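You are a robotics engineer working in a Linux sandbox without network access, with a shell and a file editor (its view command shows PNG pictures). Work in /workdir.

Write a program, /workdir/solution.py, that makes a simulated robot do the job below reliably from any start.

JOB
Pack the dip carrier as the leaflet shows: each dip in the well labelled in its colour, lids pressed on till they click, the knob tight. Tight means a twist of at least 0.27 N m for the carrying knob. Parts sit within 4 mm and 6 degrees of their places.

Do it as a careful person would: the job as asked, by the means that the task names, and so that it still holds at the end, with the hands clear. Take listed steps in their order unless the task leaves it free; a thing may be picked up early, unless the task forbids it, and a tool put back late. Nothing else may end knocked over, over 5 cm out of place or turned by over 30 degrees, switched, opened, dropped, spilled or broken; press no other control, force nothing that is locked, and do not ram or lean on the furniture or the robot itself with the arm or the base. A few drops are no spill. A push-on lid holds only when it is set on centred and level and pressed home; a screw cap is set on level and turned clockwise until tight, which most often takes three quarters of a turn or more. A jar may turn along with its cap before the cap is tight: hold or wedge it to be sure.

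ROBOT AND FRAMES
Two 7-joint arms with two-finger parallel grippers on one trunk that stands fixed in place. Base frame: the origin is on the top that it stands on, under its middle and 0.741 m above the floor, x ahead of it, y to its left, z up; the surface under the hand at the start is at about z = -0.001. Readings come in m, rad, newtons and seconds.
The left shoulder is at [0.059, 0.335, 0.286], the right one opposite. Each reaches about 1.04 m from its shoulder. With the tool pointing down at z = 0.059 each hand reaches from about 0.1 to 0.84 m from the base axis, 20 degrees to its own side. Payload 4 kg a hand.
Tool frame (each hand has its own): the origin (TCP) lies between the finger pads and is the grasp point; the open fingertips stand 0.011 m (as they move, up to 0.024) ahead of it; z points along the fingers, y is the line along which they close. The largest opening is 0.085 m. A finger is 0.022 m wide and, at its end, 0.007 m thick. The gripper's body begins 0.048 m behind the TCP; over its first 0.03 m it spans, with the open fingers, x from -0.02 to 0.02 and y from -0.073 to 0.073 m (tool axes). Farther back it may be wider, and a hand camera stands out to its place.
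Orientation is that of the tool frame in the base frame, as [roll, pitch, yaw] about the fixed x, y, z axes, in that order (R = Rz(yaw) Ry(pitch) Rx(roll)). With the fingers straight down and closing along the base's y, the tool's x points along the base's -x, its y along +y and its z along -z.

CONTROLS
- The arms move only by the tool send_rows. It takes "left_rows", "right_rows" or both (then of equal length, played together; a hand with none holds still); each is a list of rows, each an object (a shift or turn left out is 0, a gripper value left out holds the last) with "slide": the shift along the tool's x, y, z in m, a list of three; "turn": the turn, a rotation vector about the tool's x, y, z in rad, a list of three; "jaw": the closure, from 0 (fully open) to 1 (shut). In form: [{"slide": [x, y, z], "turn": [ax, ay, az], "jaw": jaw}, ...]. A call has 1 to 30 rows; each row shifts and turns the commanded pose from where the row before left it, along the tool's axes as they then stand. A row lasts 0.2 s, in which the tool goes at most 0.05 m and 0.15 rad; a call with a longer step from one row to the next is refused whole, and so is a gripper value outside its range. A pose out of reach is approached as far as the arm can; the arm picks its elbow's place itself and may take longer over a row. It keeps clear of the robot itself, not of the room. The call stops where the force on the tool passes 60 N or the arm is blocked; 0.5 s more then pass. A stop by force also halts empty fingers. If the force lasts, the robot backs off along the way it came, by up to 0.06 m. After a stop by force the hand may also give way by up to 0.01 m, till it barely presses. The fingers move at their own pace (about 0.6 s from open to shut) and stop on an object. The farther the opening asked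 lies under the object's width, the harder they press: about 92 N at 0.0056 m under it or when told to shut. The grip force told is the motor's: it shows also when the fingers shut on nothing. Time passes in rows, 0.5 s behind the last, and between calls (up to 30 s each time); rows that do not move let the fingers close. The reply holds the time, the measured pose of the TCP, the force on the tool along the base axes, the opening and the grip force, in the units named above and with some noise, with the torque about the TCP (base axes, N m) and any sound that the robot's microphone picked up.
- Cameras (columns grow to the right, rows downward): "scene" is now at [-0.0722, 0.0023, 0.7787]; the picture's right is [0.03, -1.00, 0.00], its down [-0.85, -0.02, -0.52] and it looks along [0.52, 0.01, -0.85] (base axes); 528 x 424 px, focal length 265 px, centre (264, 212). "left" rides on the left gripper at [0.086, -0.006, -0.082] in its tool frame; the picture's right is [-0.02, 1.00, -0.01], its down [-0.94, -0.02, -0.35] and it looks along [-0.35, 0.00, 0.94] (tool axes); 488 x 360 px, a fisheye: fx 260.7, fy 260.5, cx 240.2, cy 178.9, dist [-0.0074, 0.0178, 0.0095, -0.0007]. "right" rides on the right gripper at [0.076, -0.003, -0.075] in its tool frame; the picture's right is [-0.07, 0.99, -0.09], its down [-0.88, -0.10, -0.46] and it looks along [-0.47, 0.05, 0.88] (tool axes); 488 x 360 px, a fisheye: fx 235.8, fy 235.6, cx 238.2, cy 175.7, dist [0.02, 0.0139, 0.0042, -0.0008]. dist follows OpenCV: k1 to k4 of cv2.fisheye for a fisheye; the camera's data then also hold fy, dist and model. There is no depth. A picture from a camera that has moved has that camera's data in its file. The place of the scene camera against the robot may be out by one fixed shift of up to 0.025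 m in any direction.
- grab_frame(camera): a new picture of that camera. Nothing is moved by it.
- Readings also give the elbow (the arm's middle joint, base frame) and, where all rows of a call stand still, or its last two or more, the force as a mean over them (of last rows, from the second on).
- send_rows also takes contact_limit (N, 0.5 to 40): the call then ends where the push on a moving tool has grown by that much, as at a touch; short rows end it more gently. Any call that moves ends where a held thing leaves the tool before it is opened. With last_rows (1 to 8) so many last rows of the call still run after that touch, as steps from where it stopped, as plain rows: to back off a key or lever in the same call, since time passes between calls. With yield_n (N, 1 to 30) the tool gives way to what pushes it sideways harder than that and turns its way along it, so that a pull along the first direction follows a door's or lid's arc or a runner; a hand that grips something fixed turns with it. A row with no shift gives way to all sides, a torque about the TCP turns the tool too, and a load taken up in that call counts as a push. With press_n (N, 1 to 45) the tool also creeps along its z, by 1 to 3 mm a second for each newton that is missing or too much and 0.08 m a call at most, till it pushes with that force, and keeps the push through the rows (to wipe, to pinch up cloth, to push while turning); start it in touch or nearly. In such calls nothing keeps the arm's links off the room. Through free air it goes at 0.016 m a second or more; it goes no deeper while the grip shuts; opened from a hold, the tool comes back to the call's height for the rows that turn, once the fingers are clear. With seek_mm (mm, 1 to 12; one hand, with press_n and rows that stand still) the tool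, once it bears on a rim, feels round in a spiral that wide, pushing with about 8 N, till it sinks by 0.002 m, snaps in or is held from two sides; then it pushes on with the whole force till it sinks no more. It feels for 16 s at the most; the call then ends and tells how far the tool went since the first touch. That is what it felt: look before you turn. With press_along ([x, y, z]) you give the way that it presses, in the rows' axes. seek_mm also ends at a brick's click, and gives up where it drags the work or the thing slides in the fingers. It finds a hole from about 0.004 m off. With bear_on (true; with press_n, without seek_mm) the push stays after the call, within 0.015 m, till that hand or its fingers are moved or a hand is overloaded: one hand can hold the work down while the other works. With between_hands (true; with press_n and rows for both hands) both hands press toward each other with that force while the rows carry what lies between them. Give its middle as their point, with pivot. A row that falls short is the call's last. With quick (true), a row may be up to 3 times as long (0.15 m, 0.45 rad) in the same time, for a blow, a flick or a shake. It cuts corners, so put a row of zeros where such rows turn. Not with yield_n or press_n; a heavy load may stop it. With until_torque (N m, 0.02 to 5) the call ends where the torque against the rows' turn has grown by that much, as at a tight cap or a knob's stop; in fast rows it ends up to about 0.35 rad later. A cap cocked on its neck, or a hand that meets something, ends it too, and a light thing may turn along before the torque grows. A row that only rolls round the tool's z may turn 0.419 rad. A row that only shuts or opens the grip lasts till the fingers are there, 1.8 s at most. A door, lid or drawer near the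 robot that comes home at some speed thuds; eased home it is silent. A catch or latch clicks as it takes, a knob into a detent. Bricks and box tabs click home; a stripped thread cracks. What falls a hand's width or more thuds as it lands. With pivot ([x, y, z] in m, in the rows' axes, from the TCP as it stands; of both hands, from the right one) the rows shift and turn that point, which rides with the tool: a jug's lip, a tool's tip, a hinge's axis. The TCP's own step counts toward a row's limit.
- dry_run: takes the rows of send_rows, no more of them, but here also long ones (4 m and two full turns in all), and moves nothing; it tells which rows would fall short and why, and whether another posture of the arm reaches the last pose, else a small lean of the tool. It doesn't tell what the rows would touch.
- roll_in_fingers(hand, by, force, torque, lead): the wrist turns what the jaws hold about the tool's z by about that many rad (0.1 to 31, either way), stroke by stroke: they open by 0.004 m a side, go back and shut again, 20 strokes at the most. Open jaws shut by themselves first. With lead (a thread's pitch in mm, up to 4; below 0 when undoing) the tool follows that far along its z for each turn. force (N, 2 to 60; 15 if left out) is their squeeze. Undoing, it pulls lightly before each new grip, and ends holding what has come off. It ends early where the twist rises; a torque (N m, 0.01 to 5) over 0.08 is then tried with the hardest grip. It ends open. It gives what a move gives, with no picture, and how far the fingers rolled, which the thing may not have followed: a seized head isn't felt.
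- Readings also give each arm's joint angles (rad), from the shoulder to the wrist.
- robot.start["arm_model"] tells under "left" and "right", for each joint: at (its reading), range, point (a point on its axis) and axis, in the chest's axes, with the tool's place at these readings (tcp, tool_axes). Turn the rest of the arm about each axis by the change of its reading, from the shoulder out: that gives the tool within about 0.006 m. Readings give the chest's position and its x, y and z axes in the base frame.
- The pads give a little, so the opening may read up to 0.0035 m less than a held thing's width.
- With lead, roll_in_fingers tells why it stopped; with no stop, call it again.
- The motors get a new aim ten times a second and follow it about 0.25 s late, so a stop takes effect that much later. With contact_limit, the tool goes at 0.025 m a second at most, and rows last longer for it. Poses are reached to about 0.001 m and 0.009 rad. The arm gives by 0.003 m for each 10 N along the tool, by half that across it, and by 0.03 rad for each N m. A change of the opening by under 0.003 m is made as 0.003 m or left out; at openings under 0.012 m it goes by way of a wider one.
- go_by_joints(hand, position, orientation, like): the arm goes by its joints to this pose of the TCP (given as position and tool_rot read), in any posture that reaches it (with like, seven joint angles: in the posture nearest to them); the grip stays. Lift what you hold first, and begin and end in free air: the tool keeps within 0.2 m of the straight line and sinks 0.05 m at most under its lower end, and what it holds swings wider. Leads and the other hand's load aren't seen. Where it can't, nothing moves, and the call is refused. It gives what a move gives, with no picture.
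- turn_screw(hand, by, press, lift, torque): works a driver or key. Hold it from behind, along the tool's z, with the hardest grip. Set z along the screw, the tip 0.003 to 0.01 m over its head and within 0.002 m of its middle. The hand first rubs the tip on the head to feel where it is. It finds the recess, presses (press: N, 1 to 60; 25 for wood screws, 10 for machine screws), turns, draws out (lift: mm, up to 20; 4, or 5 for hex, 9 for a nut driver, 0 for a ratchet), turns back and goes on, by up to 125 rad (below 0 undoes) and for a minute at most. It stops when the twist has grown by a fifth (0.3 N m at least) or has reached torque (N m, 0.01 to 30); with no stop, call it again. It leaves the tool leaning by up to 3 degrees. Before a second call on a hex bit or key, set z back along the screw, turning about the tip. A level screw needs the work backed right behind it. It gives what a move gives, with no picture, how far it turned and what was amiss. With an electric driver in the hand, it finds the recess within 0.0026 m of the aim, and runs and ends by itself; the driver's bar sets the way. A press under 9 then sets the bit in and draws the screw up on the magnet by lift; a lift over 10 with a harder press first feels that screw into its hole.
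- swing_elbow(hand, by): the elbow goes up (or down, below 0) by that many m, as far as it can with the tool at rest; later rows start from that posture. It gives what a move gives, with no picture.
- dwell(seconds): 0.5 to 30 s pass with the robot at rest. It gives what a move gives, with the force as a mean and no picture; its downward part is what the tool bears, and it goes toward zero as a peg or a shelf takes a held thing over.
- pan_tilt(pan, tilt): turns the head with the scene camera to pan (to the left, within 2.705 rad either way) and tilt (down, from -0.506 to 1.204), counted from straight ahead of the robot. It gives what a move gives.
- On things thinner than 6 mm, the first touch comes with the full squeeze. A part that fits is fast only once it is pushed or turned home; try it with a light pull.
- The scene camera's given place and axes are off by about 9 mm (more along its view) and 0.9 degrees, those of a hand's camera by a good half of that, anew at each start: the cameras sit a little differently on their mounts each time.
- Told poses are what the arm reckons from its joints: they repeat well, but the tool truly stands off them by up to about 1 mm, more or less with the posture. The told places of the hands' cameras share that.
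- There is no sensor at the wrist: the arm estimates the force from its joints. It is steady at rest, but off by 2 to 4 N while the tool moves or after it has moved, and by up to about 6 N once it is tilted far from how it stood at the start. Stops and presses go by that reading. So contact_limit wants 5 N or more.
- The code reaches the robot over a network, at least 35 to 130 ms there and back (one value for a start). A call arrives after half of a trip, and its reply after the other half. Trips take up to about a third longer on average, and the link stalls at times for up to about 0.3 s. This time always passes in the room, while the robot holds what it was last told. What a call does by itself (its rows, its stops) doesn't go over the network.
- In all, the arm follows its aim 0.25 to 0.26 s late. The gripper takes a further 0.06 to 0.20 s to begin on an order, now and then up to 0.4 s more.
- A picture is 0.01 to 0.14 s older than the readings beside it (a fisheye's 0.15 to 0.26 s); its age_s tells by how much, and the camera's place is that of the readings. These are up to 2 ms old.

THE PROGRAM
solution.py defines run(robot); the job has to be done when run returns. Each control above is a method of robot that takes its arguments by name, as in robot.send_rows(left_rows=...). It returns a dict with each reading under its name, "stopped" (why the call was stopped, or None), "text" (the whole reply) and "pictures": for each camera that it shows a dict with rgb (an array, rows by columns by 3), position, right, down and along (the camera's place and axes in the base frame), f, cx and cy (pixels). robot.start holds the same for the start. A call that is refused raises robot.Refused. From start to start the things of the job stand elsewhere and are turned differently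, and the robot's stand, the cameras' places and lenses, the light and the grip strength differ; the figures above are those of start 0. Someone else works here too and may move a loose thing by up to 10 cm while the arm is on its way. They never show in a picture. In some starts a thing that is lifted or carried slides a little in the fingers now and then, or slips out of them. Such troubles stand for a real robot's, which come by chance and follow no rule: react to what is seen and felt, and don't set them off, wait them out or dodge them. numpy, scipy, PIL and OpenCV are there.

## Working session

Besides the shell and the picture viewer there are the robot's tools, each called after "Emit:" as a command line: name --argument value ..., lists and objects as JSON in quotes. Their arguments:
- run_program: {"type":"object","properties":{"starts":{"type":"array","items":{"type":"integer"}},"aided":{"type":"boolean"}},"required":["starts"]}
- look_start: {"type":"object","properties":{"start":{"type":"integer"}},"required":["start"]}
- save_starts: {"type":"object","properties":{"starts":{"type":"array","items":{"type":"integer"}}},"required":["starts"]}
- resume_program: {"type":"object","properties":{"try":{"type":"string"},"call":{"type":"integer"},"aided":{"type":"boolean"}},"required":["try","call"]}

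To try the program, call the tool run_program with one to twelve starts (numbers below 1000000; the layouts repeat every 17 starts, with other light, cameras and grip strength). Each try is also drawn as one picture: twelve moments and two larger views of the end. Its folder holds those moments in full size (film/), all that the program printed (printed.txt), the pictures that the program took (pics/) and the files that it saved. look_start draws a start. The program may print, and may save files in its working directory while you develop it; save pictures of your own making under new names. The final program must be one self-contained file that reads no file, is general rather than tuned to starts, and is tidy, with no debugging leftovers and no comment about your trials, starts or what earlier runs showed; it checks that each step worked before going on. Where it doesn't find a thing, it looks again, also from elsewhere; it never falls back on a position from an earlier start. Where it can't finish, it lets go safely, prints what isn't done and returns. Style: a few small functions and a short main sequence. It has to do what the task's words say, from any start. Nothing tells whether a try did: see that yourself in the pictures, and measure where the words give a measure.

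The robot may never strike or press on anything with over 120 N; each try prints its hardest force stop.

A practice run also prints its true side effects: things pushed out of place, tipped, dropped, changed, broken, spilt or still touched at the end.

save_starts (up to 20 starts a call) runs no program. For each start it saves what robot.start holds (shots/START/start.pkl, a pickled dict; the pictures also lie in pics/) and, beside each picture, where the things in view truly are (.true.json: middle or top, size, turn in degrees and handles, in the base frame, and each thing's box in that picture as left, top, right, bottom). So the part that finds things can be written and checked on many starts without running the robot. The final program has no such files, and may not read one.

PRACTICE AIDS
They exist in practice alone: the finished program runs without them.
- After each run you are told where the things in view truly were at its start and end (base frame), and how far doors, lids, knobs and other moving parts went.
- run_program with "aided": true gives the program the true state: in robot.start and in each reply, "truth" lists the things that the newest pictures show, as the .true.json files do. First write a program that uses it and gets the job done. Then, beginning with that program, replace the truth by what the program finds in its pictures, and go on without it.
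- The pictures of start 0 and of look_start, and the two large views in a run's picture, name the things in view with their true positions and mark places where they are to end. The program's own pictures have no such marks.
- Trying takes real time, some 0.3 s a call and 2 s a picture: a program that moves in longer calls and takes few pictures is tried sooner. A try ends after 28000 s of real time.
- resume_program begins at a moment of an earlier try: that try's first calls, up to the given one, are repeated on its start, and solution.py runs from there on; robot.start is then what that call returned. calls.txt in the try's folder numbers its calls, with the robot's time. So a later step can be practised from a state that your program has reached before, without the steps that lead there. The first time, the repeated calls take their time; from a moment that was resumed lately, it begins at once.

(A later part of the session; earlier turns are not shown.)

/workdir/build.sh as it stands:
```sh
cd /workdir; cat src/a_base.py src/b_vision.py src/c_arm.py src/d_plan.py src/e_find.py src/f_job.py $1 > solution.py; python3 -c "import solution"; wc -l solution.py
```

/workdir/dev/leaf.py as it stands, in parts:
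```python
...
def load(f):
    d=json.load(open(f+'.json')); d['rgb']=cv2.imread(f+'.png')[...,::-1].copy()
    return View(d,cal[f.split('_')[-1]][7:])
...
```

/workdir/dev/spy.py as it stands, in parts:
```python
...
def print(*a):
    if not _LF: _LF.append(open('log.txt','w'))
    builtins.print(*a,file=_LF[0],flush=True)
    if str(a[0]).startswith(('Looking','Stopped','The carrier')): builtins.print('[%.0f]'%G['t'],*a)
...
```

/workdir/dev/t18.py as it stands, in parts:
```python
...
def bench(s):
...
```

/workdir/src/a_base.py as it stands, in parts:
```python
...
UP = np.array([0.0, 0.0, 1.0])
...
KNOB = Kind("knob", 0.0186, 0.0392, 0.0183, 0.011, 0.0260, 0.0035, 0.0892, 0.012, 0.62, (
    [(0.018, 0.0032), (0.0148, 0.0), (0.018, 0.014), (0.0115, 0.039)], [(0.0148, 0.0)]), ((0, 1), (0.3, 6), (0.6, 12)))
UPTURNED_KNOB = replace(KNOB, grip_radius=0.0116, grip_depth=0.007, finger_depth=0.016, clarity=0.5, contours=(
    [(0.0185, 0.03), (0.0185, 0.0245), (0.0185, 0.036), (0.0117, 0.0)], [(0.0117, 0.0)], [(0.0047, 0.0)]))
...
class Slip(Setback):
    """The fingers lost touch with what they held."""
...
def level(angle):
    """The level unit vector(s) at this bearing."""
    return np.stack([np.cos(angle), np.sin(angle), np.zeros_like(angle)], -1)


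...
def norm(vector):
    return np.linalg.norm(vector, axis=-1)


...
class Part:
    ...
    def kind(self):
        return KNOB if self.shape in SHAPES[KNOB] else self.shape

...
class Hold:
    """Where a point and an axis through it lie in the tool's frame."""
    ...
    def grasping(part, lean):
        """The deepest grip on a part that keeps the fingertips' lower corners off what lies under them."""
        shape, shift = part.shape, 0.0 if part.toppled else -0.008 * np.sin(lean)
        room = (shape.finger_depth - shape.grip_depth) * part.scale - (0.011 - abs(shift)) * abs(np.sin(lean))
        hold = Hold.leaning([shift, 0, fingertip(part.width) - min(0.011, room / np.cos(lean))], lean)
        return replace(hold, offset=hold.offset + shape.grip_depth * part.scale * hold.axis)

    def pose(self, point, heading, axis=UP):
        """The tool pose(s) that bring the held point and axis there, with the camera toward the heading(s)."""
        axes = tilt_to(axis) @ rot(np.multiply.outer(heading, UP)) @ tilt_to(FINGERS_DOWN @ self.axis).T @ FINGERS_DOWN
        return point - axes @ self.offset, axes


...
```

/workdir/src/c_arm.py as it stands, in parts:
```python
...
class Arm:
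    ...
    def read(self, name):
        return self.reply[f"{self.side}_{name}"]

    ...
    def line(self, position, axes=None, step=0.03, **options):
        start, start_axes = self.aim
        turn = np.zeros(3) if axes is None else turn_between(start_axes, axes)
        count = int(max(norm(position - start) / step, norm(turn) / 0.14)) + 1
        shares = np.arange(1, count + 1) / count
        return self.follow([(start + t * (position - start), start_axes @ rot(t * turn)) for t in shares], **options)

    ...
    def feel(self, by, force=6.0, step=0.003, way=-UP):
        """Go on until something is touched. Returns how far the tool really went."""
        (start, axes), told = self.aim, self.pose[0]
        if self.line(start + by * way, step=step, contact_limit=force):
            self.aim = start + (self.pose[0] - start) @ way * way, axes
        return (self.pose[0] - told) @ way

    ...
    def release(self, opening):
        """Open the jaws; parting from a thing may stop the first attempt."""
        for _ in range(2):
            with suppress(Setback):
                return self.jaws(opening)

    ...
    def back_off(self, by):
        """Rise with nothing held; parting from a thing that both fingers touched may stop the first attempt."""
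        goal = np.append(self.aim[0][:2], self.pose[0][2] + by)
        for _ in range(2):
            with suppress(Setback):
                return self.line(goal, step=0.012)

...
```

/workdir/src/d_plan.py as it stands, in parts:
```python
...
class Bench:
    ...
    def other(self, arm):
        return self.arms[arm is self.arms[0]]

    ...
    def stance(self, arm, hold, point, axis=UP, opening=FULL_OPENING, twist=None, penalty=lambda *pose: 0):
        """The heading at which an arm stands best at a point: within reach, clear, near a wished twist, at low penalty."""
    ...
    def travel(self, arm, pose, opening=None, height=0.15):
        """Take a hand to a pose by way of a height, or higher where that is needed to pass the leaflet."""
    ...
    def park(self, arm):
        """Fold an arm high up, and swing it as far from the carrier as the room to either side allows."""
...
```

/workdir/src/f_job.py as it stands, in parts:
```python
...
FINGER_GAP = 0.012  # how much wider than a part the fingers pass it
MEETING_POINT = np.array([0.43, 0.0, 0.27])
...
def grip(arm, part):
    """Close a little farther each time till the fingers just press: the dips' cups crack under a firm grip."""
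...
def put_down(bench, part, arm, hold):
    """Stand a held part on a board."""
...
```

```bash
cd /workdir && cat src/e_find.py
```

```text
# ---------------------------------------------------------------- finding things

# The wrist's twist, the hand's lean and the carrier's place in the tool's frame for each calibration picture.
CALIBRATION_VIEWS = [(-2.0, 0.0, (0.03, 0.0, 0.17)), (-1.6, 0.35, (0.03, 0.07, 0.13)), (-0.8, -0.3, (0.04, -0.06, 0.14)),
                     (0.0, 0.0, (0.03, 0.07, 0.11)), (0.8, 0.35, (0.03, -0.07, 0.13)), (1.6, -0.3, (0.04, 0.06, 0.14)),
                     (2.0, 0.0, (0.03, -0.07, 0.11))]


def find_layout(bench):
    """Find the carrier from high up, and the boards to its two sides."""
    for swing in (0.0, 0.6, -1.2):
        for arm in bench.arms:
            arm.sweep(arm.arc(arm.from_polar(0.22, arm.polar(*arm.aim)[1] + swing, 0.34, 0, 0, -0.36), 0.32))
        views = [arm.picture() for arm in bench.arms]
        score, carrier = max((spot_carrier([view], (0.38, 0, 0.015), 0.4) for view in views), key=lambda each: each[0])
        if score > 0.42:
            bench.carrier, bench.middle = carrier, carrier.point(None, -CARRIER_THICKNESS)
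            side = toward_blue_board(views, bench.middle)
            bench.back = np.cross(side, UP) * np.sign(side[1])
            bench.boards = {kind: BOARD_DISTANCE * (side if kind in (POT, DISC) else -side) + bench.middle for kind in KINDS}
            return
    raise Setback("the carrier is not to be seen")


def find_carrier(bench, arm, opening=FULL_OPENING):
    """Look for the carrier round where it last stood, and tell its wells apart by their labels."""
    old, empty = bench.carrier, bench.vacant(POT)
    for twist in (0.0, 1.5, -1.5):
        view = bench.look(arm, old.centre, (0.03, 0, 0.22), 0.1, twist, opening)
        seen = spot_carrier([view], old.centre, 0.1, [old.scale])[1]
        seen = fit_carrier(view, seen.aligned(old.yaw) if len(empty) > 1 else replace(seen, yaw=old.yaw), empty)
        if seen:
            if bench.labels is not None and norm(seen.centre - old.centre) > 0.015:
                turned = [replace(seen, yaw=seen.yaw + well * np.pi / 3) for well in WELLS]
                seen = min(turned, key=lambda each: np.trace(np.minimum(colour_gaps(label_colours([view], each), bench.labels), 1)))
            return bench.note_carrier(seen)
    raise Setback("the carrier is not where it was")


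def calibrate_camera(bench, arm):
    """Circle the empty carrier to learn how a hand's camera sits, how large the set is, and the labels' colours."""
    for _ in range(3):
        views = [bench.look(arm, bench.carrier.centre, offset, lean, twist) for twist, lean, offset in CALIBRATION_VIEWS]
        carrier = calibrate(views, bench.carrier)
        if carrier:
            bench.carrier, bench.labels = carrier, label_colours(views, carrier)
            return
        find_carrier(bench, arm)
    raise Setback("the pictures of the carrier do not agree")


def confirmed(bench, views, guesses, strictness):
    """Those guesses at parts, fitted, that the views bear out and that there is room for."""
    known, found = bench.loose + bench.packed, []
    fitted = [fit_part(views, guess) for guess in guesses if not any(map(guess.overlaps, known))]
    for support, part in sorted(((whole_support(part, views), part) for part in fitted), key=lambda each: -each[0]):
        if support > strictness * part.shape.clarity and not bench.is_sunk(part) and not any(map(part.overlaps, known + found)):
            found.append(replace(part, colour=dip_colour(views, part)))
    return found


def standing_parts(bench, views, kinds, middle, half, strictness):
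    """The parts, not known yet, that stand on the table or a board round a place."""
    bottoms = [np.append(middle[:2], bench.table + lift) for lift in np.linspace(0, BOARD_THICKNESS, 3)]
    guesses = [guess for kind in filter(bench.vacant, kinds) for shape in SHAPES[kind] if shape is not TOPPLED_KNOB
               for guess in spot_standing(views, shape, bench.carrier.scale, bottoms, half, len(bench.vacant(kind)) + int(50 * half))]
    return [part for part in confirmed(bench, views, guesses, strictness) if norm((part.top - middle)[:2]) < half]


def fallen_parts(bench, views, kind, middle):
    """The parts, not known yet, that lie in any way on anything round a place."""
    for view in views:
        view.explain([part_outline(part, view.eye) for part in bench.loose])
    floor = np.append(middle[:2], bench.table)
    guesses = [guess for shape in SHAPES[kind] for guess in spot_askew(views, shape, bench.carrier.scale, floor, 0.2)]
    return [part for part in confirmed(bench, views, guesses, 0.68) if part.support > 0.36]


def survey(bench, middle):
    """Look over an area from four places, other ones each time. What is known of the carrier is blotted out."""
    carrier, arm, swing, views = bench.carrier, bench.nearest(middle), (0.0, 0.0, 0.7, -0.7)[bench.surveys % 4], []
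    bench.surveys += 1
    for twist, aside in ((0.8, 0.09), (0.8, -0.09), (-0.8, -0.09), (-0.8, 0.09)):
        with suppress(Setback):
            views.append(bench.look(arm, middle, (-0.02, aside, 0.22), 0.0, swing + twist, earlier=views))
    rims = [ring(carrier.point(None, height), CARRIER_RADIUS * carrier.scale) for height in (0, -CARRIER_THICKNESS)]
    wells = [ring(carrier.point(well), WELL_RADIUS * carrier.scale) for well in bench.vacant(POT)]
    for view in views:
        view.explain(rims + wells + [part_outline(part, view.eye) for part in bench.packed])
    return views


def take_stock(bench, parts):
    """Note more loose parts, and forget the most doubtful ones of a kind that there would be too many of."""
    parts, bench.loose = sorted(bench.loose + parts, key=lambda part: -part.support), []
    for part in parts:
        if bench.missing(part.kind) and not any(map(part.overlaps, bench.loose)):
            bench.loose.append(part)


def search(bench, kind, places=()):
    """Survey some places, the board for this kind and then its surroundings, till all such parts are accounted for."""
    board, fallen = bench.boards[kind], []
    around = [board - 0.17 * bench.back, 1.5 * board - 0.5 * bench.middle, bench.middle - 0.15 * bench.back, 2 * bench.middle - board]
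    for place in [*places, board, bench.carrier.centre, *around]:
        views = survey(bench, place)
        if len(views) > 1:
            kinds = [other for other in KINDS if norm(bench.boards[other] - board) < 0.01]
            bench.loose = [part for part in bench.loose if part.kind not in kinds or norm(part.top - place) > 0.22]
            take_stock(bench, standing_parts(bench, views, kinds, place, 0.28, 0.62))
            fallen += fallen_parts(bench, views, kind, place) if bench.missing(kind) else []
            take_stock(bench, [part for part in fallen if part.support > 0.46])
        if not bench.missing(kind):
            return
    take_stock(bench, fallen)


def inspect(bench, arm, part):
    """Measure a part from near by, and see whether something has been put beside it. Returns the views."""
    views = [bench.look(arm, part.top, (0.04, 0.06, 0.09))]
    views.append(bench.look(arm, part.top, (0.04, -0.06, 0.09), twist=arm.polar(*arm.aim)[3], earlier=views))
    remeasure(part, views)
    part.colour = max(part.colour, dip_colour(views, part), key=lambda colour: np.nan_to_num(np.ptp(colour)))
    strays = standing_parts(bench, views, KINDS, part.top, 0.1, 0.85)
    part.beside = sum((stray.cylinders() for stray in strays), ledge_beside(views, part, bench.table))
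    return views


def remeasure(part, views):
    """Update a part from some views, of which the newest has to show it as well. It leans only if that fits clearly better."""
    found = fit_part(views, part)
    upright = fit_part(views, replace(found, axis=UP), (0.003, 0.003, 0.004, 1e-4, 1e-4))
    tilt = norm(found.axis[:2])
    if tilt < 0.1 or tilt < 0.3 and whole_support(found, views) < 1.08 * whole_support(upright, views):
        found = upright
    if found.support < 0.3 or rim_support(found, views[-1]) < 0.22:
        raise Setback(f"the {part.kind.name} is not where it was")
    part.top, part.axis = found.top, found.axis


def choose_well(bench, part):
    """For a dip the well labelled in its colour, for a lid the nearest open dip."""
    wells = bench.vacant(part.kind)
    if part.kind is POT:
        pots = bench.stock(POT)
        _, columns = linear_sum_assignment(np.minimum(colour_gaps([pot.colour for pot in pots], bench.labels[wells]), 2))
        return wells[columns[pots.index(part)]]
    return min(wells, key=lambda well: norm(bench.carrier.point(well) - part.top))
```

```bash
cd /workdir && cat src/f_job.py
```

```text
# ---------------------------------------------------------------- handling parts

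FINGER_GAP = 0.012  # how much wider than a part the fingers pass it
MEETING_POINT = np.array([0.43, 0.0, 0.27])


def plan_rest(bench, part, arm, hold):
    """The stance and the place for standing a part on a board: the handiest free and level one where a part was laid out."""
    def option(home):
        top = home.bottom + part.kind.height * part.scale * UP
        taken = any(norm((top - other.top)[:2]) < 1.1 * (part.kind.radius + other.kind.radius)
                    for other in bench.loose if other is not part)
        penalty = 30 * norm(home.axis[:2]) + IMPOSSIBLE * taken
        return bench.stance(arm, hold, top, UP, part.width + FINGER_GAP, penalty=lambda *pose: penalty), top

    return min(map(option, bench.homes), key=lambda each: each[0].cost)


def plan_grasp(bench, part, arms):
    """The grasp that is best both where a part lies and where it goes: its seat, or a board if it has to be stood up."""
    def cost(stance):
        arm, hold = stance.arm, stance.hold
        goal = plan_rest(bench, part, arm, hold)[0] if part.toppled else bench.stance(arm, hold, bench.seat(part), UP, opening)
        return stance.cost + goal.cost + 8 * (arm is not bench.nearest(part.top))

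    opening, leans = part.width + FINGER_GAP, np.arange(-0.7, 1.25 if part.toppled else 0.75, 0.1)
    stances = [bench.stance(arm, Hold.grasping(part, lean), part.top, part.axis, opening) for arm, lean in product(arms, leans)]
    best = min(stances, key=cost)
    return best, cost(best)


def reach_round(bench, part, stance, views=()):
    """Bring the open fingers round a part, after a last look at it."""
    arm, way = stance.arm, stance.pose(part.top, part.axis)[1][:, 2]
    bench.travel(arm, stance.pose(part.top - 0.045 * way, part.axis), FULL_OPENING, 0.12)
    remeasure(part, [*views, arm.picture()])
    arm.line(*stance.pose(part.top - 0.032 * way, part.axis), opening=part.width + FINGER_GAP, settle=True)
    if arm.feel(0.032, 7, 0.005, way) < 0.028:
        raise Setback(f"the fingers met something beside the {part.kind.name}")


def grip(arm, part):
    """Close a little farther each time till the fingers just press: the dips' cups crack under a firm grip."""
    for further in np.arange(5) * 0.0004:
        arm.jaws(part.width - part.kind.squeeze - further)
        if arm.steady("gripper_force") > (1.2 if part.kind is POT else 8):
            hold = Hold.found(part, *arm.pose)
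            return replace(hold, offset=hold.offset * (1, 0, 1))
        arm.jaws(part.width + 0.004)
    raise Setback(f"the fingers closed on no {part.kind.name}")


def let_go(arm, part):
    """Open the jaws by degrees, since a thin rim may cling to a pad, and rise."""
    for gap in (0.003, 0.0065, 0.01):
        arm.release(part.width + gap)
    arm.back_off(0.055)


def take_aim(bench, part, arm, hold):
    """Carry a part to just short of its seat, and measure both. Returns the stance and the seat."""
    for _ in range(3):
        stance = bench.stance(arm, hold, bench.seat(part), UP, part.width + FINGER_GAP)
        position, axes = stance.pose(bench.carrier.point(part.well, STUD_TOP + part.kind.height + 0.012))
        bench.travel(arm, (position - 0.045 * level(stance.heading), axes), height=position[2])
        view = arm.picture()
        carrier = fit_carrier(view, bench.carrier, bench.vacant(POT))
        if carrier:
            bench.note_carrier(carrier)
            return replace(stance, hold=seen_hold(view, part, hold)), seen_seat(bench, view, part)
        find_carrier(bench, arm, opening=None)
    raise Setback("the carrier cannot be made out")


def seen_hold(view, part, hold):
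    """How a part sits in the fingers now; it may have slid down or swung a little."""
    position, axes = view.arm.pose
    held = replace(part, top=position + axes @ hold.offset, axis=axes @ hold.axis)
    found = fit_part([view], held, (0.0004, 0.0004, 0.002, 0.02, 0.08), axes, 20)
    if found.support < 0.5 and not view.arm.holds_something():
        raise Slip(f"the {part.kind.name} is no longer in the fingers")
    return Hold.found(found, position, axes) if found.support > 0.3 else hold


def seen_seat(bench, view, part):
    """Where a part's top has to go; a lid follows its dip, which has some play in the well."""
    seat = bench.seat(part)
    if part.kind is LID:
        pot = Part(POT, part.scale, bench.carrier.point(part.well, POT.seat))
        pot = fit_part([view], pot, (0.003, 0.003, 1e-4, 0.003, 0.003))
        if pot.support < 0.3:
            raise Setback("the dip for this lid cannot be made out")
        seat[:2] = pot.top[:2]
    return seat


def set_on(bench, part, arm, hold):
    """Lower a held part on its seat, trying a little to each side if it catches. Returns whether it was felt to go down."""
    entry, beyond = part.kind.entry * part.scale, 0.002 if part.kind is POT else 0.005
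    for aside in [np.zeros(3), *(0.002 * level(np.radians([0, 180, 90, 270])))]:
        stance, seat = take_aim(bench, part, arm, hold)
        position, axes = stance.pose(seat + entry * UP + rot(stance.heading * UP) @ aside)
        arm.line(np.append(position[:2], arm.aim[0][2]), axes)
        arm.line(position, step=0.015, settle=True)
        if arm.feel(entry + beyond) > entry - 0.0035 or "snap" in arm.heard:
            part.top, part.axis, part.beside = seat, UP, ()
            return True
        arm.rise(0.03, step=0.01)
        hold = stance.hold
    return False


def hand_over(bench, part, giver, hold):
    """Turn a held part over: the other hand takes it from the far side, jaws crosswise. Returns that hand and its hold."""
    taker, hold, turned = bench.other(giver), seen_hold(giver.picture(), part, hold), replace(part, shape=part.kind)
    way, new_hold = (giver.shoulder - taker.shoulder) / norm(giver.shoulder - taker.shoulder), Hold.grasping(turned, 0)
    far_end = MEETING_POINT - part.kind.height * part.scale * way
    giving = bench.stance(giver, hold, MEETING_POINT, way, penalty=lambda _, axes: axes[:, 2, 0]).pose(MEETING_POINT, way)
    taking = bench.stance(taker, new_hold, far_end, -way, penalty=lambda _, axes: -40 * abs(axes[:, 2, 1])).pose(far_end, -way)
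    bench.travel(giver, (giving[0] + 0.1 * way, giving[1]))
    giver.parked = True
    try:
        bench.travel(taker, (taking[0] - 0.1 * way, taking[1]), turned.width + FINGER_GAP)
        giver.line(*giving, settle=True)
        taker.line(taking[0] - 0.03 * way, settle=True)
        taker.feel(0.03, 7, 0.005, way)
        grip(taker, turned)
        giver.release(part.width + FINGER_GAP)
    finally:
        with suppress(Setback):
            giver.line(giver.aim[0] + 0.1 * way)
        bench.park(giver)
    part.shape = turned.shape
    return taker, new_hold


def put_down(bench, part, arm, hold):
    """Stand a held part on a board."""
    stance, top = plan_rest(bench, part, arm, hold)
    bench.travel(arm, stance.pose(top + 0.02 * UP))
    arm.feel(0.022)
    part.top, part.axis, part.beside = top, UP, ()
    let_go(arm, part)


def is_seated(bench, part):
    error = part.top - bench.seat(part)
    return norm(error[:2]) < 0.004 and -0.012 < error[2] < 0.0035 and norm(part.axis[:2]) < 0.13


def move_to_seat(bench, part, stance, views):
    """Pick a part up and set it on. One that lies the wrong way up is only stood right on a board; then False is returned."""
    arm = stance.arm
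    reach_round(bench, part, stance, views)
    hold = grip(arm, part)
    try:
        arm.rise(0.03, step=0.01)
        if part.shape is UPTURNED_KNOB:
            arm, hold = hand_over(bench, part, arm, hold)
        elif not part.toppled:
            if set_on(bench, part, arm, hold):
                let_go(arm, part)
                return True
            if part.kind is not LID or bench.missing(LID):
                raise Setback(f"the {part.kind.name} does not go down on its seat")
            arm, hold = hand_over(bench, part, arm, hold)
        put_down(bench, part, arm, hold)
        return False
    except Setback:
        if arm.holds_something():
            put_down(bench, part, arm, hold)
        else:
            bench.loose.remove(part)
        raise


def confirm_seated(bench, arm, part):
    arm.jaws(FULL_OPENING)
    found = fit_part([arm.picture()], part, (0.001, 0.001, 0.002, 0.1, 0.1))
    if found.support < 0.3 or not is_seated(bench, found):
        raise Setback(f"the {part.kind.name} is not seen on its seat")


def press_home(bench, arm, lid):
    """Push on the middle of a lid with the fingertips, harder and harder, till it clicks."""
    if "snap" in arm.heard:
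        return
    opening, twist = 0.02, arm.polar(*arm.aim)[3]
    holds = [Hold.leaning([0, 0, fingertip(opening)], lean) for lean in (0, 0.1, -0.1, 0.2, -0.2)]
    stance = min((bench.stance(arm, hold, lid.top, UP, opening, twist) for hold in holds), key=lambda each: each.cost)
    bench.travel(arm, stance.pose(lid.top + 0.045 * UP), opening, 0.09)
    arm.rise(-0.036, settle=True)
    unloaded = np.array(arm.read("force"))
    if arm.feel(0.016) > 0.014 and "snap" not in arm.heard:
        raise Setback("no lid is felt on the dip")
    for _ in range(14):
        push = arm.read("force") - unloaded
        if "snap" in arm.heard or push[2] > 48:
            break
        with suppress(Setback):
            arm.line(arm.aim[0] + [*(0.0001 * push[:2]), -0.004 if push[2] < 38 else -0.002], step=0.002)
    arm.back_off(0.05)
    if "snap" not in arm.heard:
        raise Setback("a lid did not click")


def plan_bracing(bench, arm):
    """The best point between two wells for a hand to bear on, leaning out of the other hand's way; and its stance."""
    def option(outward):
        def penalty(positions, axes):
            crowding = np.maximum(0.5 - norm(positions - WRIST_TO_TCP * axes[..., 2] - bench.other(arm).shoulder), 0)
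            askew = abs(wrap(bearing(axes[..., 0]) - bearing(outward)))
            return 30 * crowding + 5 * askew + IMPOSSIBLE * (askew > 0.5)

        point = bench.carrier.centre + 0.106 * bench.carrier.scale * outward
        return point, bench.stance(arm, Hold.leaning([0.011, 0, fingertip(0)], -0.62), point + 0.002 * UP, UP, 0, None, penalty)

    return min((option(bench.carrier.outward(well + 0.5)) for well in WELLS), key=lambda each: each[1].cost)


def brace_carrier(bench, arm):
    """Hold the carrier down with one hand's fingertips, so that it cannot turn along with the knob."""
    point, stance = plan_bracing(bench, arm)
    bench.travel(arm, stance.pose(point + 0.06 * UP), 0.0, 0.17)
    if abs(arm.feel(0.07, 7, 0.005) - 0.06) > 0.006:
        raise Setback("the carrier's rim is not felt where it was")
    down = (-UP @ arm.aim[1]).tolist()
    arm.send([{}] * 8, press_n=25, press_along=down, bear_on=True)
    arm.parked = True


def wring(arm, knob, squeeze):
    """Grip the knob and turn in small steps till it resists well. Returns the twist that goes when the jaws open."""
    start, slack = arm.aim, arm.read("ft_torque")[2]
    with suppress(Slip):
        arm.jaws(knob.width - squeeze)
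        for _ in range(6):
            arm.roll(0.08)
            if arm.read("ft_torque")[2] - slack > TIGHT_TORQUE + 0.1:
                break
    loaded = arm.read("ft_torque")[2]
    arm.release(knob.width + FINGER_GAP)
    twist = loaded - arm.read("ft_torque")[2]
    arm.line(*start)
    return twist


def is_tight(arm, knob):
    """Whether the knob stands the full twist in two grips. These get harder, in case it is the pads that give."""
    twists = [0.0]
    for squeeze in (0.0035, 0.0045, 0.006, 0.01):
        twists = sorted([*twists, wring(arm, knob, squeeze)])
        if twists[-2] > TIGHT_TORQUE or twists[-1] < 0.2:
            break
    return twists[-2] > TIGHT_TORQUE


def turn_down(arm, knob, braced):
    """Turn the knob stroke by stroke till it is tight. That is tried with the jaws square to the braced point,
    where the two hands leave the carrier no way to swing out."""
    position, axes = arm.aim
    square = (bearing(axes[:, 0]) - bearing(braced - position) - 0.15) % np.pi

    def rolled():
        return (turn_between(axes, arm.aim[1])[2] + 0.5) % (2 * np.pi) - 0.5

    def roll_to(angle):
        arm.roll(angle - rolled())
        arm.line(position, axes @ rot(angle * UP))

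    for _ in range(22):
        resisted = False
        with suppress(Slip):
            arm.jaws(knob.width - KNOB.squeeze)
            resisted = arm.roll(4.0, until_torque=0.3)
        arm.release(knob.width + FINGER_GAP)
        position = position - THREAD_LEAD * rolled() * UP
        if resisted:
            roll_to(square)
            if is_tight(arm, knob):
                return
        roll_to(0.0)
    raise Setback("the knob does not get tight")


def screw_tight(bench, _, knob):
    """Turn the knob tight with one hand while the other holds the carrier, and see that it is down on the disc."""
    stances = [bench.stance(arm, Hold.grasping(knob, 0), knob.top, twist=2.25) for arm in bench.arms]
    stance = min(stances, key=lambda each: each.cost + plan_bracing(bench, bench.other(each.arm))[1].cost)
    arm, helper = stance.arm, bench.other(stance.arm)
    views = inspect(bench, arm, knob)
    try:
        brace_carrier(bench, helper)
        reach_round(bench, knob, stance, views)
        turn_down(arm, knob, helper.aim[0])
    finally:
        for each in (arm, helper):
            each.back_off(0.06)
            bench.park(each)
    knob.top = expected = bench.carrier.point(None, DISC.seat + KNOB.height)
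    inspect(bench, arm, knob)
    if knob.top[2] > expected[2] + 0.003:
        raise Setback("the knob is not down on the keeper disc")


# ---------------------------------------------------------------- the job

def choose_part(bench, kind):
    """The loose part to go on with: one that is on the carrier already, else the handiest one with none on top of it."""
    def effort(part):
        under = any(norm((other.top - part.top)[:2]) < 0.9 * part.width and other.top[2] > part.top[2] for other in bench.loose)
        away = norm(part.top - bench.carrier.centre) > 0.14
        return plan_grasp(bench, part, bench.arms)[1] + 60 * (away + under) - 10 * IMPOSSIBLE * is_seated(bench, part)

    if not bench.stock(kind):
        raise Setback(f"no loose {kind.name} is to be seen")
    for part in bench.stock(kind):
        part.well = choose_well(bench, part)
    return min(bench.stock(kind), key=effort)


def pack_next(bench, kind):
    """Bring a loose part of a kind to its place and make it fast."""
    part = choose_part(bench, kind)
    for _ in range(3):
        arm = plan_grasp(bench, part, bench.arms)[0].arm
        views = inspect(bench, arm, part)
        part.well, arm.heard = choose_well(bench, part), ""
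        if is_seated(bench, part) or move_to_seat(bench, part, plan_grasp(bench, part, [arm])[0], views):
            {LID: press_home, KNOB: screw_tight}.get(kind, confirm_seated)(bench, arm, part)
            bench.loose.remove(part)
            return bench.packed.append(part)
    raise Setback(f"the {kind.name} cannot be turned the right way up")


def recover(bench, kind):
    """After a setback: draw the hand back and see how things stand now."""
    arm = min(bench.arms, key=lambda each: each.parked)
    place = arm.aim[0] * (1, 1, 0)
    arm.back_off(0.05)
    find_carrier(bench, arm)
    search(bench, kind, [place])


def pack_one(bench, kind):
    for attempt in range(ATTEMPTS):
        try:
            if attempt:
                recover(bench, kind)
            return pack_next(bench, kind)
        except Setback as setback:
            print(f"Looking again, since {setback}.")
    raise Setback(f"a {kind.name} could not be packed in {ATTEMPTS} attempts")


def run(robot):
    bench = Bench(robot)
    try:
        find_layout(bench)
        for arm in bench.arms:
            calibrate_camera(bench, arm)
        for kind in (LID, POT):
            search(bench, kind)
        bench.homes = [replace(part) for part in bench.loose]
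        for kind in KINDS:
            while bench.vacant(kind):
                pack_one(bench, kind)
        print("The carrier is packed and its knob is tight.")
    except (Setback, robot.Refused) as trouble:
        missing = [f"{len(bench.vacant(kind))} x {kind.name}" for kind in KINDS if bench.vacant(kind)]
        print(f"Stopped, since {trouble}. Not done: {', '.join(missing)}.")
    for arm in bench.arms:
        if not arm.parked:
            arm.back_off(0.08)
```

```bash
cd /workdir && cat dev/spy.py dev/inject.py dev/mkresume.py lg.sh lgs.sh; ls runs | tail -20
```

```text
# ======== dev logging wrapper
import pickle, sys, traceback, time
np.set_printoptions(precision=4, suppress=True, linewidth=200)
import builtins
_LF=[]
def print(*a):
    if not _LF: _LF.append(open('log.txt','w'))
    builtins.print(*a,file=_LF[0],flush=True)
    if str(a[0]).startswith(('Looking','Stopped','The carrier')): builtins.print('[%.0f]'%G['t'],*a)
LOG=[]; G={'truth':None,'t':0,'n':0}
def _stack():
    f=sys._getframe(2); n=[]
    while f:
        if f.f_code.co_name not in('<listcomp>','picture','look','w','run','_init','pack_one','pack_next','<module>'): n.append(f.f_code.co_name)
        if f.f_code.co_name=='run': break
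        f=f.f_back
    return n
_vi=View.__init__
def _init(s,pic,arm):
    _vi(s,pic,arm); d=dict(pic); d.update(tag='<'.join(_stack()[:2]),hand=arm.side,p=arm.pose[0],R=arm.pose[1],width=arm.read('grip_width'),q=arm.read('joint angles'),truth=G['truth'],mount=arm.mount.copy(),carrier=G['B'].carrier and vars(G['B'].carrier).copy(),call=G['n'])
    s.i=len(LOG); LOG.append(d); s.d=d
View.__init__=_init
_bi=Bench.__init__
def _b(s,r): _bi(s,r); G['B']=s
Bench.__init__=_b
class Spy:
    def __init__(s,r): s.r=r; s.start=r.start; s.Refused=r.Refused
    def __getattr__(s,n):
        def f(**k):
            o=getattr(s.r,n)(**k); G['n']+=1
            if n=='grab_frame': G['truth']=o.get('truth')
            else:
                G['t']=o['time_s']; B=G.get('B'); G['gbj']=G.get('gbj',0)+(n=='go_by_joints')
                if B and B.back is not None:
                    for h in('left','right'):
                        e=o[h+'_elbow']-B.middle; G['el']=np.maximum(G.get('el',0),[abs(e@np.cross(UP,B.back)),e@B.back,abs(o[h+'_joint angles'][2])])
                ex=[l[:170] for l in o['text'].split('\n') if not l.startswith(('time_s','left_','right_','chest','head','left joints','right joints')) and 'asked' not in l]
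                if ex and ex!=['heard: snap']: print('   [%.0f s call %d]'%(o['time_s'],G['n']),ex,_stack()[:6])
            return o
        return f
def _terr(part):
    T=[t for t in G['truth'] or [] if t['name'].endswith({'dip':' dip','lid':'dip lid','keeper disc':'disc','knob':'knob'}[part.kind.name])]
    if not T: return ''
    c=part.top-part.axis*part.kind.height*part.scale/2; t=min(T,key=lambda t:norm(c-t['centre']))
    return '%s err %s tilt %d'%(t['name'][:7],((c-t['centre'])*1e3).round(1),t['tilt'])
def _tilt(a): return round(float(np.degrees(np.arccos(min(a[2],1)))),1)
def _wrap(name,after):
    fn=globals()[name]
    def w(*a,**k):
        r=fn(*a,**k); after(r,*a,**k); return r
    globals()[name]=w
_wrap('calibrate',lambda r,views,c:print('cal',views[0].arm.side,r,views[0].arm.mount))
_wrap('find_carrier',lambda r,b,*a,**k:print('carrier',b.carrier))
_ps=lambda P:[(p.kind.name[:3],*(p.top*1e3).astype(int).tolist(),round(float(p.support),2),int(_tilt(p.axis))) for p in P]
def _sp(r,b,V,kinds,m,half,st):
    V[-1].d.update(mid=m,known=[(p.kind.name,p.top,p.axis) for p in b.loose],packed=[(p.kind.name,p.top,p.well) for p in b.packed])
    if r or half>0.2: print('survey' if half>0.2 else '     STRAYS','v%d'%len(LOG),m[:2],_ps(r))
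_wrap('standing_parts',_sp)
_wrap('fallen_parts',lambda r,*a:print('   fallen',[(_ps([p])[0],_terr(p)[8:]) for p in r]))
_wrap('put_down',lambda r,b,p,arm,h:print('[%.0f c%d] put down'%(G['t'],G['n']),arm.side,p.top,'short %.1f'%(G['short']*1e3)))
_wrap('hand_over',lambda r,*a:print('[%.0f c%d] handed over'%(G['t'],G['n']),'short %.1f'%(G['short']*1e3)))
_wrap('reach_round',lambda r,b,p,st,*a:print('[%.0f c%d v%d]'%(G['t'],G['n'],len(LOG)-1),'UPTURNED'*(p.shape is UPTURNED_KNOB)+p.kind.name,'well',p.well,st.arm.side,p.top,'tilt',_tilt(p.axis),'lean %.1f cost %.1f ledge %d'%(np.arcsin(st.hold.axis[0]),st.cost,len(p.beside)),_terr(p)))
_wrap('grip',lambda r,arm,p:print('     grip %.1f mm %.1f N'%((p.width-arm.read('grip_width'))*1e3,arm.read('gripper_force'))))
def _sh(r,view,part,hold):
    p,A=view.arm.pose; view.d['hold']=(hold.offset,hold.axis)
    print('     inhand',((r.offset-hold.offset)*1e3).round(1),'deg',np.degrees(np.cross(hold.axis,r.axis)).round(1),'before:',_terr(replace(part,top=p+A@hold.offset,axis=A@hold.axis))[8:],'after:',_terr(replace(part,top=p+A@r.offset,axis=A@r.axis))[8:])
_wrap('seen_hold',_sh)
_fd=Arm.feel
def _f(s,by,*a):
    r=_fd(s,by,*a); G['short']=by-r; return r
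Arm.feel=_f
_wrap('set_on',lambda r,b,p,*a:G.update(seat=G['short']*1e3-(2 if p.kind is POT else 5)))
def _is(r,b,p):
    if norm(p.top-b.seat(p))<0.03: print('     seated',r,'contact %.1f'%G.get('seat',99),((p.top-b.seat(p))*1e3).round(1),_tilt(p.axis),_terr(p))
_wrap('is_seated',_is)
_bo=Arm.back_off
def _o(s,by): G['F']=s.read('force'); return _bo(s,by)
Arm.back_off=_o
_wrap('press_home',lambda r,*a:print('     pressed',G['F'],'seat %.1f touch %.1f'%(G['seat'],16-G['short']*1e3)))
_fo=Arm.follow
def _w(s,*a,**k):
    r=_fo(s,*a,**k)
    if 'until_torque' in k: G['F']=(s.read('force'),s.read('ft_torque')[2])
    return r
Arm.follow=_w
def _wr(r,arm,*a):
    T=arm.robot.grab_frame(camera=arm.side).get('truth') or []; g=lambda n:[t for t in T if t['name'].endswith(n)]
    print('     wring %.2f'%r,G.pop('w',[]),*[('rel',(c['yaw']-k['yaw'])%360,'carrier',c['yaw'],c['centre'][:2]) for c in g('carrier') for k in g('knob')])
_wrap('wring',_wr)
_wrap('brace_carrier',lambda r,b,arm:print('[%.0f c%d] braced'%(G['t'],G['n']),arm.side,arm.read('force'),'short %.1f'%(G['short']*1e3)))
_ro=Arm.roll
def _s(s,*a,**k):
    r=_ro(s,*a,**k)
    if sys._getframe(1).f_code.co_name=='wring': G.setdefault('w',[]).append(s.read('ft_torque')[2])
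    return r
Arm.roll=_s
_pn=pack_next; STATES=[]
def pack_next(b,kind):
    e=lambda P:[dict(vars(p),shape=[*KINDS,UPTURNED_KNOB,TOPPLED_KNOB].index(p.shape)) for p in P]
    STATES.append(pickle.dumps(dict(call=G['n'],kind=kind.name,carrier=vars(b.carrier),labels=b.labels,middle=b.middle,back=b.back,boards=[b.boards[k] for k in KINDS],homes=e(b.homes),loose=e(b.loose),packed=e(b.packed),arms=[(a.mount,a.parked) for a in b.arms])))
    pickle.dump(STATES,open('states.pkl','wb'))
    return _pn(b,kind)
_run=run
def run(robot):
    try: _run(Spy(robot))
    finally: pickle.dump(LOG,open('views.pkl','wb')); print('cpu %.0f'%time.process_time(),'elbow aside/back/j3',G.get('el'),'resets',G.get('gbj'))

# ======== dev: drop things on purpose
_ta=take_aim; _sr=Spy.__getattr__
def take_aim(bench,part,arm,hold):
    rng=G.setdefault('rng',np.random.default_rng(int(abs(bench.middle[0])*1e6)+SEED)); left=G.setdefault('drops',dict(DROPS))
    if left.get(part.kind.name,0)>0 and rng.random()<(0.6 if part.kind is LID else 1) and norm(arm.aim[0][:2]-part.top[:2])<0.03 and norm(part.top-bench.carrier.centre)>0.17:
        left[part.kind.name]-=1
        st=bench.stance(arm,hold,bench.seat(part),UP,part.width+FINGER_GAP); position,axes=st.pose(bench.carrier.point(part.well,STUD_TOP+part.kind.height+0.012))
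        path=arm.arc((position-0.045*level(st.heading),axes),position[2]); path+=[path[-1],(position-0.02*level(st.heading),axes),(position,axes),(position,axes),(position,axes)]
        k=int(rng.integers(3,len(path)-3))
        rows=[{"slide": (a[1].T @ (b[0] - a[0])).tolist(), "turn": turn_between(a[1], b[1]).tolist()} for a, b in zip([arm.aim] + path, path)]
        rows[k]['jaw']=1-(part.width+0.012)/0.085; m=min(k+4,len(rows)); arm.aim=path[m-1]
        with suppress(Setback): arm.send(rows[:m])
        arm.robot.dwell(seconds=2)
        T=arm.robot.grab_frame(camera='scene').get('truth') or []
        print('[%.0f c%d] DROP'%(G['t'],G['n']),part.kind.name,'row %d/%d'%(k,len(path)),arm.aim[0],[(t['centre'],t['tilt']) for t in T if t['name'].endswith(part.kind.name[-4:]) and all(norm((t['centre']-p.top)[:2])>0.006 for p in bench.loose+bench.packed if p.kind is part.kind and p is not part)])
        raise Slip('dropped on purpose')
    return _ta(bench,part,arm,hold)
def pack_one(bench,kind):
    n=0; shaken=False
    while n<4:
        try:
            if shaken: recover(bench,kind)
            return pack_next(bench,kind)
        except Setback as s:
            shaken=True; n=0 if 'purpose' in str(s) else n+1
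            if n: print(f"Looking again, since {s}.")
    raise Setback('gave up')
_so=set_on
def set_on(bench,part,arm,hold):
    if part.kind is LID and G.setdefault('flip',FLIP)>0:
        G['flip']-=1; print('FLIP on purpose c%d'%G['n']); _ta(bench,part,arm,hold); return False
    return _so(bench,part,arm,hold)
import sys,pickle
S=pickle.load(open(f'/workdir/runs/{sys.argv[1]}/states.pkl','rb'))
s=[x for x in S if pickle.loads(x)['call']<=int(sys.argv[2])][-1]
print('resume at call',pickle.loads(s)['call'],pickle.loads(s)['kind'],file=sys.stderr)
print(f"ST=pickle.loads({s!r})")
print("""
def find_layout(b):
    d=lambda P:[Part(**dict(p,shape=[*KINDS,UPTURNED_KNOB,TOPPLED_KNOB][p['shape']])) for p in P]
    G['n']=ST['call']; b.carrier=Carrier(**ST['carrier']); b.labels,b.middle,b.back=ST['labels'],ST['middle'],ST['back']; b.boards=dict(zip(KINDS,ST['boards']))
    b.homes,b.loose,b.packed=d(ST['homes']),d(ST['loose']),d(ST['packed'])
    for a,(m,p) in zip(b.arms,ST['arms']): a.mount,a.parked=m,p
    for kind in KINDS:
        while b.vacant(kind): pack_one(b,kind)
    raise Setback('all is packed')
""")
grep -v "inhand\|^cal\|grip\|^carrier\|seated\|^survey\| dip well\|pressed\|on purpose\.\|^cpu" /workdir/runs/$1/log.txt | sed "s/; the commanded pose is now the measured one//; s/'<genexpr>', 'send', //; s/'follow', '_w', //; s/ ledge 0//; s/well None //" | cut -c1-${2:-210}
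cd /workdir; for d in runs/$1_*; do echo "== $d"; sh lg.sh $(basename $d) 190 | grep -v "tilt 0.0 lean -\?0.[0-9] cost [0-3]\.[0-9] .*tilt 0$\|fallen \[\]\|braced\|wring\|^The carrier\|'back_off'"; done
028_start24
028_start25
028_start27
028_start28
028_start31
028_start33
029_start23
030_start25
031_start25
032_start25
033_start25
034_start25
035_start18
036_start20
037_start27
037_start28
037_start31
038_start28
038_start34
038_start36
```

View /workdir/start0/pics/000_scene.png

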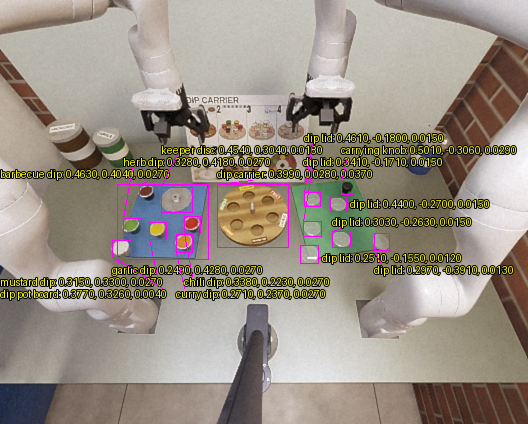

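```bash
cd /workdir && cat > dev/topple.py <<'EOF'

# ======== dev: topple the knob on purpose
_so2=set_on
def set_on(bench,part,arm,hold):
    if part.kind is KNOB and not G.get('toppled'):
        G['toppled']=1
        if MODE=='side':
            best=None
            for home in bench.homes:
                for a in np.arange(8)*np.pi/4:
                    ax=np.cos(0.9)*UP+np.sin(0.9)*level(a); top=home.bottom+0.06*UP
                    st=bench.stance(arm,hold,top,ax,0.06)
                    if best is None or st.cost<best[0].cost: best=st,top,ax
            st,top,ax=best
            bench.travel(arm,st.pose(top,ax)); arm.release(0.06); arm.back_off(0.08)
        else:
            import types
            taker,h2=hand_over_up(bench,part,arm,hold)
            put_down(bench,part,taker,h2); arm=taker
        arm.robot.dwell(seconds=5)
        T=arm.robot.grab_frame(camera='scene').get('truth') or []
        print('[%.0f c%d] TOPPLED'%(G['t'],G['n']),[(t['centre'],t['tilt']) for t in T if t['name'].endswith('knob')])
        raise Slip('toppled on purpose')
    return _so2(bench,part,arm,hold)
def hand_over_up(bench,part,giver,hold):
    taker, turned = bench.other(giver), replace(part, shape=UPTURNED_KNOB)
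    way, new_hold = (giver.shoulder - taker.shoulder) / norm(giver.shoulder - taker.shoulder), Hold.grasping(turned, 0)
    far_end = MEETING_POINT - part.kind.height * part.scale * way
    giving = bench.stance(giver, hold, MEETING_POINT, way, penalty=lambda _, axes: axes[:, 2, 0]).pose(MEETING_POINT, way)
    taking = bench.stance(taker, new_hold, far_end, -way, penalty=lambda _, axes: -40 * abs(axes[:, 2, 1])).pose(far_end, -way)
    bench.travel(giver, (giving[0] + 0.1 * way, giving[1]))
    giver.parked = True
    bench.travel(taker, (taking[0] - 0.1 * way, taking[1]), turned.width + FINGER_GAP)
    giver.line(*giving, settle=True)
    taker.line(taking[0] - 0.03 * way, settle=True)
    taker.feel(0.03, 7, 0.005, way)
    grip(taker, turned)
    giver.release(part.width + FINGER_GAP)
    with suppress(Setback):
        giver.line(giver.aim[0] + 0.1 * way)
    bench.park(giver)
    part.shape = turned.shape
    return taker, new_hold
EOF
(cat dev/spy.py; echo "MODE='side'"; cat dev/topple.py; python3 dev/mkresume.py 038_start34 99999) > /tmp/r.py; python3 - <<'EOF'
import pickle
for r in ('038_start28','038_start34','038_start36'):
    S=pickle.load(open(f'/workdir/runs/{r}/states.pkl','rb'))
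    print(r,[(pickle.loads(s)['call'],pickle.loads(s)['kind']) for s in S][-6:])
EOF
sh build.sh /tmp/r.py; tail -5 runs/038_start34/calls.txt | cut -c1-200; sh lg.sh 038_start34 | tail -22
```

```text
038_start28 [(663, 'lid'), (697, 'lid'), (823, 'keeper disc'), (855, 'keeper disc'), (882, 'knob'), (919, 'knob')]
038_start34 [(579, 'lid'), (612, 'lid'), (651, 'keeper disc'), (689, 'keeper disc'), (713, 'knob'), (754, 'knob')]
038_start36 [(642, 'lid'), (681, 'lid'), (716, 'keeper disc'), (756, 'keeper disc'), (785, 'knob'), (824, 'knob')]
1549 solution.py
886 1593.1 s send_rows
887 1593.2 s grab_frame
888 1594.8 s send_rows
889 1595.0 s grab_frame
890 1597.3 s send_rows
   fallen [(('lid', 413, -97, 24, 0.4, 33), 'err [0.2 0.8 1. ] tilt 36')]
   fallen [(('lid', 413, -98, 25, 0.43, 38), 'err [0.3 0.5 2.2] tilt 36')]
[850 c482 v116] lid well 5 right [ 0.4137 -0.0992  0.0248] tilt 35.6 lean -0.0 cost 2.7 dip lid err [ 0.5 -0.3  1.8] tilt 36
[896 c516 v120] lid well 0 right [ 0.4613 -0.1792  0.0213] tilt 0.0 lean -0.0 cost 0.0 dip lid err [0.3 0.8 1.3] tilt 0
   [930 s call 543] ['stopped in row 4 (right hand): the held thing left the tool'] ['line', 'back_off']
[947 c553 v124] lid well 3 right [ 0.3032 -0.2622  0.0212] tilt 0.0 lean -0.1 cost 0.4 dip lid err [0.2 0.8 1.2] tilt 0
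   [979 s call 578] ['stopped in row 4 (right hand): the held thing left the tool'] ['line', 'back_off']
[999 c589 v128] lid well 2 right [ 0.25   -0.1537  0.0189] tilt 16.1 lean -0.0 cost 0.5 dip lid err [-0.2  0.3  2.2] tilt 16
[1050 c623 v132] lid well 1 right [ 0.2972 -0.3929  0.0194] tilt 18.8 lean -0.1 cost 1.1 dip lid err [0.5 0.7 1.7] tilt 19
[1116 c665 v136] keeper disc left [0.4537 0.3035 0.0259] tilt 0.0 lean -0.0 cost 0.0 keeper  err [-0.3 -0.5 -0. ] tilt 0
   [1124 s call 671] ['heard: thud'] ['take_aim', 'set_on', 'set_on', 'move_to_seat']
[1126 c673] DROP keeper disc row 3/14 [0.4088 0.1243 0.1187] [([0.444, 0.224, 0.018], 0)]
[1161 c697 v144] keeper disc left [0.4443 0.2234 0.0264] tilt 0.0 lean -0.0 cost 0.0 keeper  err [ 0.3 -0.6  0.4] tilt 0
[1217 c730 v149] knob right [ 0.5009 -0.3055  0.0503] tilt 0.0 lean -0.0 cost 0.0 carryin err [-0.1  0.5  1.5] tilt 0
[1227 c738] DROP knob row 6/16 [ 0.393  -0.0304  0.129 ] [([0.451, -0.113, 0.022], 45)]
   fallen [(('kno', 454, -126, 35, 0.58, 47), 'err [-0.1  0.5 -0.3] tilt 45')]
[1295 c765 v157] knob right [ 0.4546 -0.127   0.0358] tilt 45.5 lean -0.0 cost 1.6 carryin err [ 0.3 -0.3 -0.1] tilt 45
[1369 c802] braced right [-3.0, -2.2, 24.5] short 9.4
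[1385 c810 v161] knob left [0.3995 0.0299 0.1082] tilt 0.0 lean 0.0 cost 0.0 carryin err [-0.5 -0.1  0.4] tilt 0
     wring 0.55 [0.17, 0.52] ('rel', 245.0, 'carrier', -75.0, [0.399, 0.03])
     wring 0.66 [0.65] ('rel', 247.0, 'carrier', -76.0, [0.4, 0.03])
The carrier is packed and its knob is tight.resume at call 754 knob
```

```bash
cd /workdir && (cat dev/spy.py; echo "MODE='side'"; cat dev/topple.py; python3 dev/mkresume.py 038_start34 713) > /tmp/r.py; sh build.sh /tmp/r.py; sed -n 708,716p runs/038_start34/calls.txt
```

```text
1549 solution.py
708 1176.9 s send_rows
709 1177.9 s send_rows
710 1178.9 s send_rows
711 1180.7 s send_rows
712 1182.5 s send_rows
713 1182.6 s grab_frame
714 1186.7 s send_rows
715 1189.3 s send_rows
716 1192.7 s send_rowsresume at call 713 knob
```

Emit:
resume_program --try "038_start34" --call 713 --aided true

```text
start 34: the program ran to its end; ended at 1612 s after 196 calls; force stops 0; side effects: none; picture: runs/039_start34/film.png
truly, at the start (base frame, m): dip carrier middle [0.399, 0.028, 0.037], turned -76.0 degrees; barbecue dip middle [0.463, 0.404, 0.027], turned -31.0 degrees; garlic dip middle [0.249, 0.428, 0.027], turned 35.0 degrees; chili dip middle [0.338, 0.223, 0.027], turned -10.0 degrees; mustard dip middle [0.315, 0.33, 0.027], turned -86.0 degrees; herb dip middle [0.328, 0.418, 0.027], turned 71.0 degrees; curry dip middle [0.271, 0.237, 0.027], turned -93.0 degrees; keeper disc middle [0.454, 0.304, 0.018], turned 101.0 degrees; dip lid middle [0.251, -0.155, 0.012], turned 115.0 degrees; dip lid middle [0.303, -0.263, 0.015], turned -95.0 degrees; dip lid middle [0.297, -0.391, 0.013], turned 23.0 degrees; dip lid middle [0.341, -0.171, 0.015], turned -65.0 degrees; dip lid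 middle [0.461, -0.18, 0.015], turned -151.0 degrees; dip lid middle [0.44, -0.27, 0.015], turned 88.0 degrees; carrying knob middle [0.501, -0.306, 0.029], turned 67.0 degrees; dip lid board middle [0.399, -0.253, 0.004], turned -81.0 degrees
truly, at the end (base frame, m): dip carrier middle [0.399, 0.029, 0.037], turned -75.0 degrees; barbecue dip middle [0.331, 0.011, 0.023], turned -75.0 degrees; garlic dip middle [0.38, -0.04, 0.023], turned -32.0 degrees; chili dip middle [0.448, -0.023, 0.023], turned -31.0 degrees; mustard dip middle [0.468, 0.046, 0.023], turned -131.0 degrees; herb dip middle [0.418, 0.097, 0.023], turned 5.0 degrees; curry dip middle [0.349, 0.078, 0.023], turned -130.0 degrees; keeper disc middle [0.399, 0.03, 0.053], turned 58.0 degrees; dip lid middle [0.349, 0.078, 0.04], turned 47.0 degrees; dip lid middle [0.331, 0.011, 0.04], turned 10.0 degrees; dip lid middle [0.418, 0.097, 0.04], turned 122.0 degrees; dip lid middle [0.38, -0.04, 0.04], turned -75.0 degrees; dip lid middle [0.468, 0.046, 0.04], turned -90.0 degrees; dip lid middle [0.448, -0.023, 0.04], turned 42.0 degrees; carrying knob middle [0.399, 0.029, 0.081], turned 69.0 degrees; dip leaflet middle [0.639, 0.052, 0.132], turned -89.0 degrees
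[1239] Looking again, since toppled on purpose.
[1610] Stopped, since all is packed. Not done: .
```

```bash
cd /workdir; sh lg.sh 039_start34
```

```text
[1216 c730 v2] knob right [ 0.5009 -0.3055  0.0501] tilt 0.0 lean -0.0 cost 0.0 carryin err [-0.1  0.5  1.3] tilt 0
[1236 c741] TOPPLED [([0.253, -0.389, 0.019], 0)]
[1277 c766 v10] knob right [ 0.2534 -0.3887  0.0398] tilt 0.0 lean -0.2 cost 1.3 ledge 14 carryin err [0.4 0.3 1. ] tilt 0
[1348 c802] braced right [-2.0, -0.5, 23.2] short 9.0
[1364 c810 v14] knob left [0.3994 0.0286 0.1081] tilt 0.0 lean 0.0 cost 0.0 carryin err [-0.6 -0.4  0.3] tilt 0
     wring -0.03 [-0.18, -0.04, -0.03, -0.02, 0.08, -0.14] ('rel', 78.0, 'carrier', -75.0, [0.399, 0.029])
     wring 0.73 [0.35, 0.52, 0.67] ('rel', 216.0, 'carrier', -75.0, [0.399, 0.029])
     wring 0.51 [0.41, 0.55] ('rel', 216.0, 'carrier', -75.0, [0.399, 0.029])
Stopped, since all is packed. Not done: .
```

```bash
cd /workdir && python3 - <<'EOF'
s=open('dev/topple.py').read()
s=s.replace("for home in bench.homes:","for home in [h for h in bench.homes if h.axis[2]>0.999 and norm(h.top-bench.boards[h.kind])<0.1]:")
s=s.replace("ax=np.cos(0.9)*UP+np.sin(0.9)*level(a); top=home.bottom+0.06*UP","ax=np.cos(TILT)*UP+np.sin(TILT)*level(a); top=home.bottom+0.06*UP")
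open('dev/topple.py','w').write(s)
EOF
(cat dev/spy.py; echo "MODE='side'; TILT=1.4"; cat dev/topple.py; python3 dev/mkresume.py 038_start34 713) > /tmp/r.py; sh build.sh /tmp/r.py
```

```text
1549 solution.pyresume at call 713 knob
```

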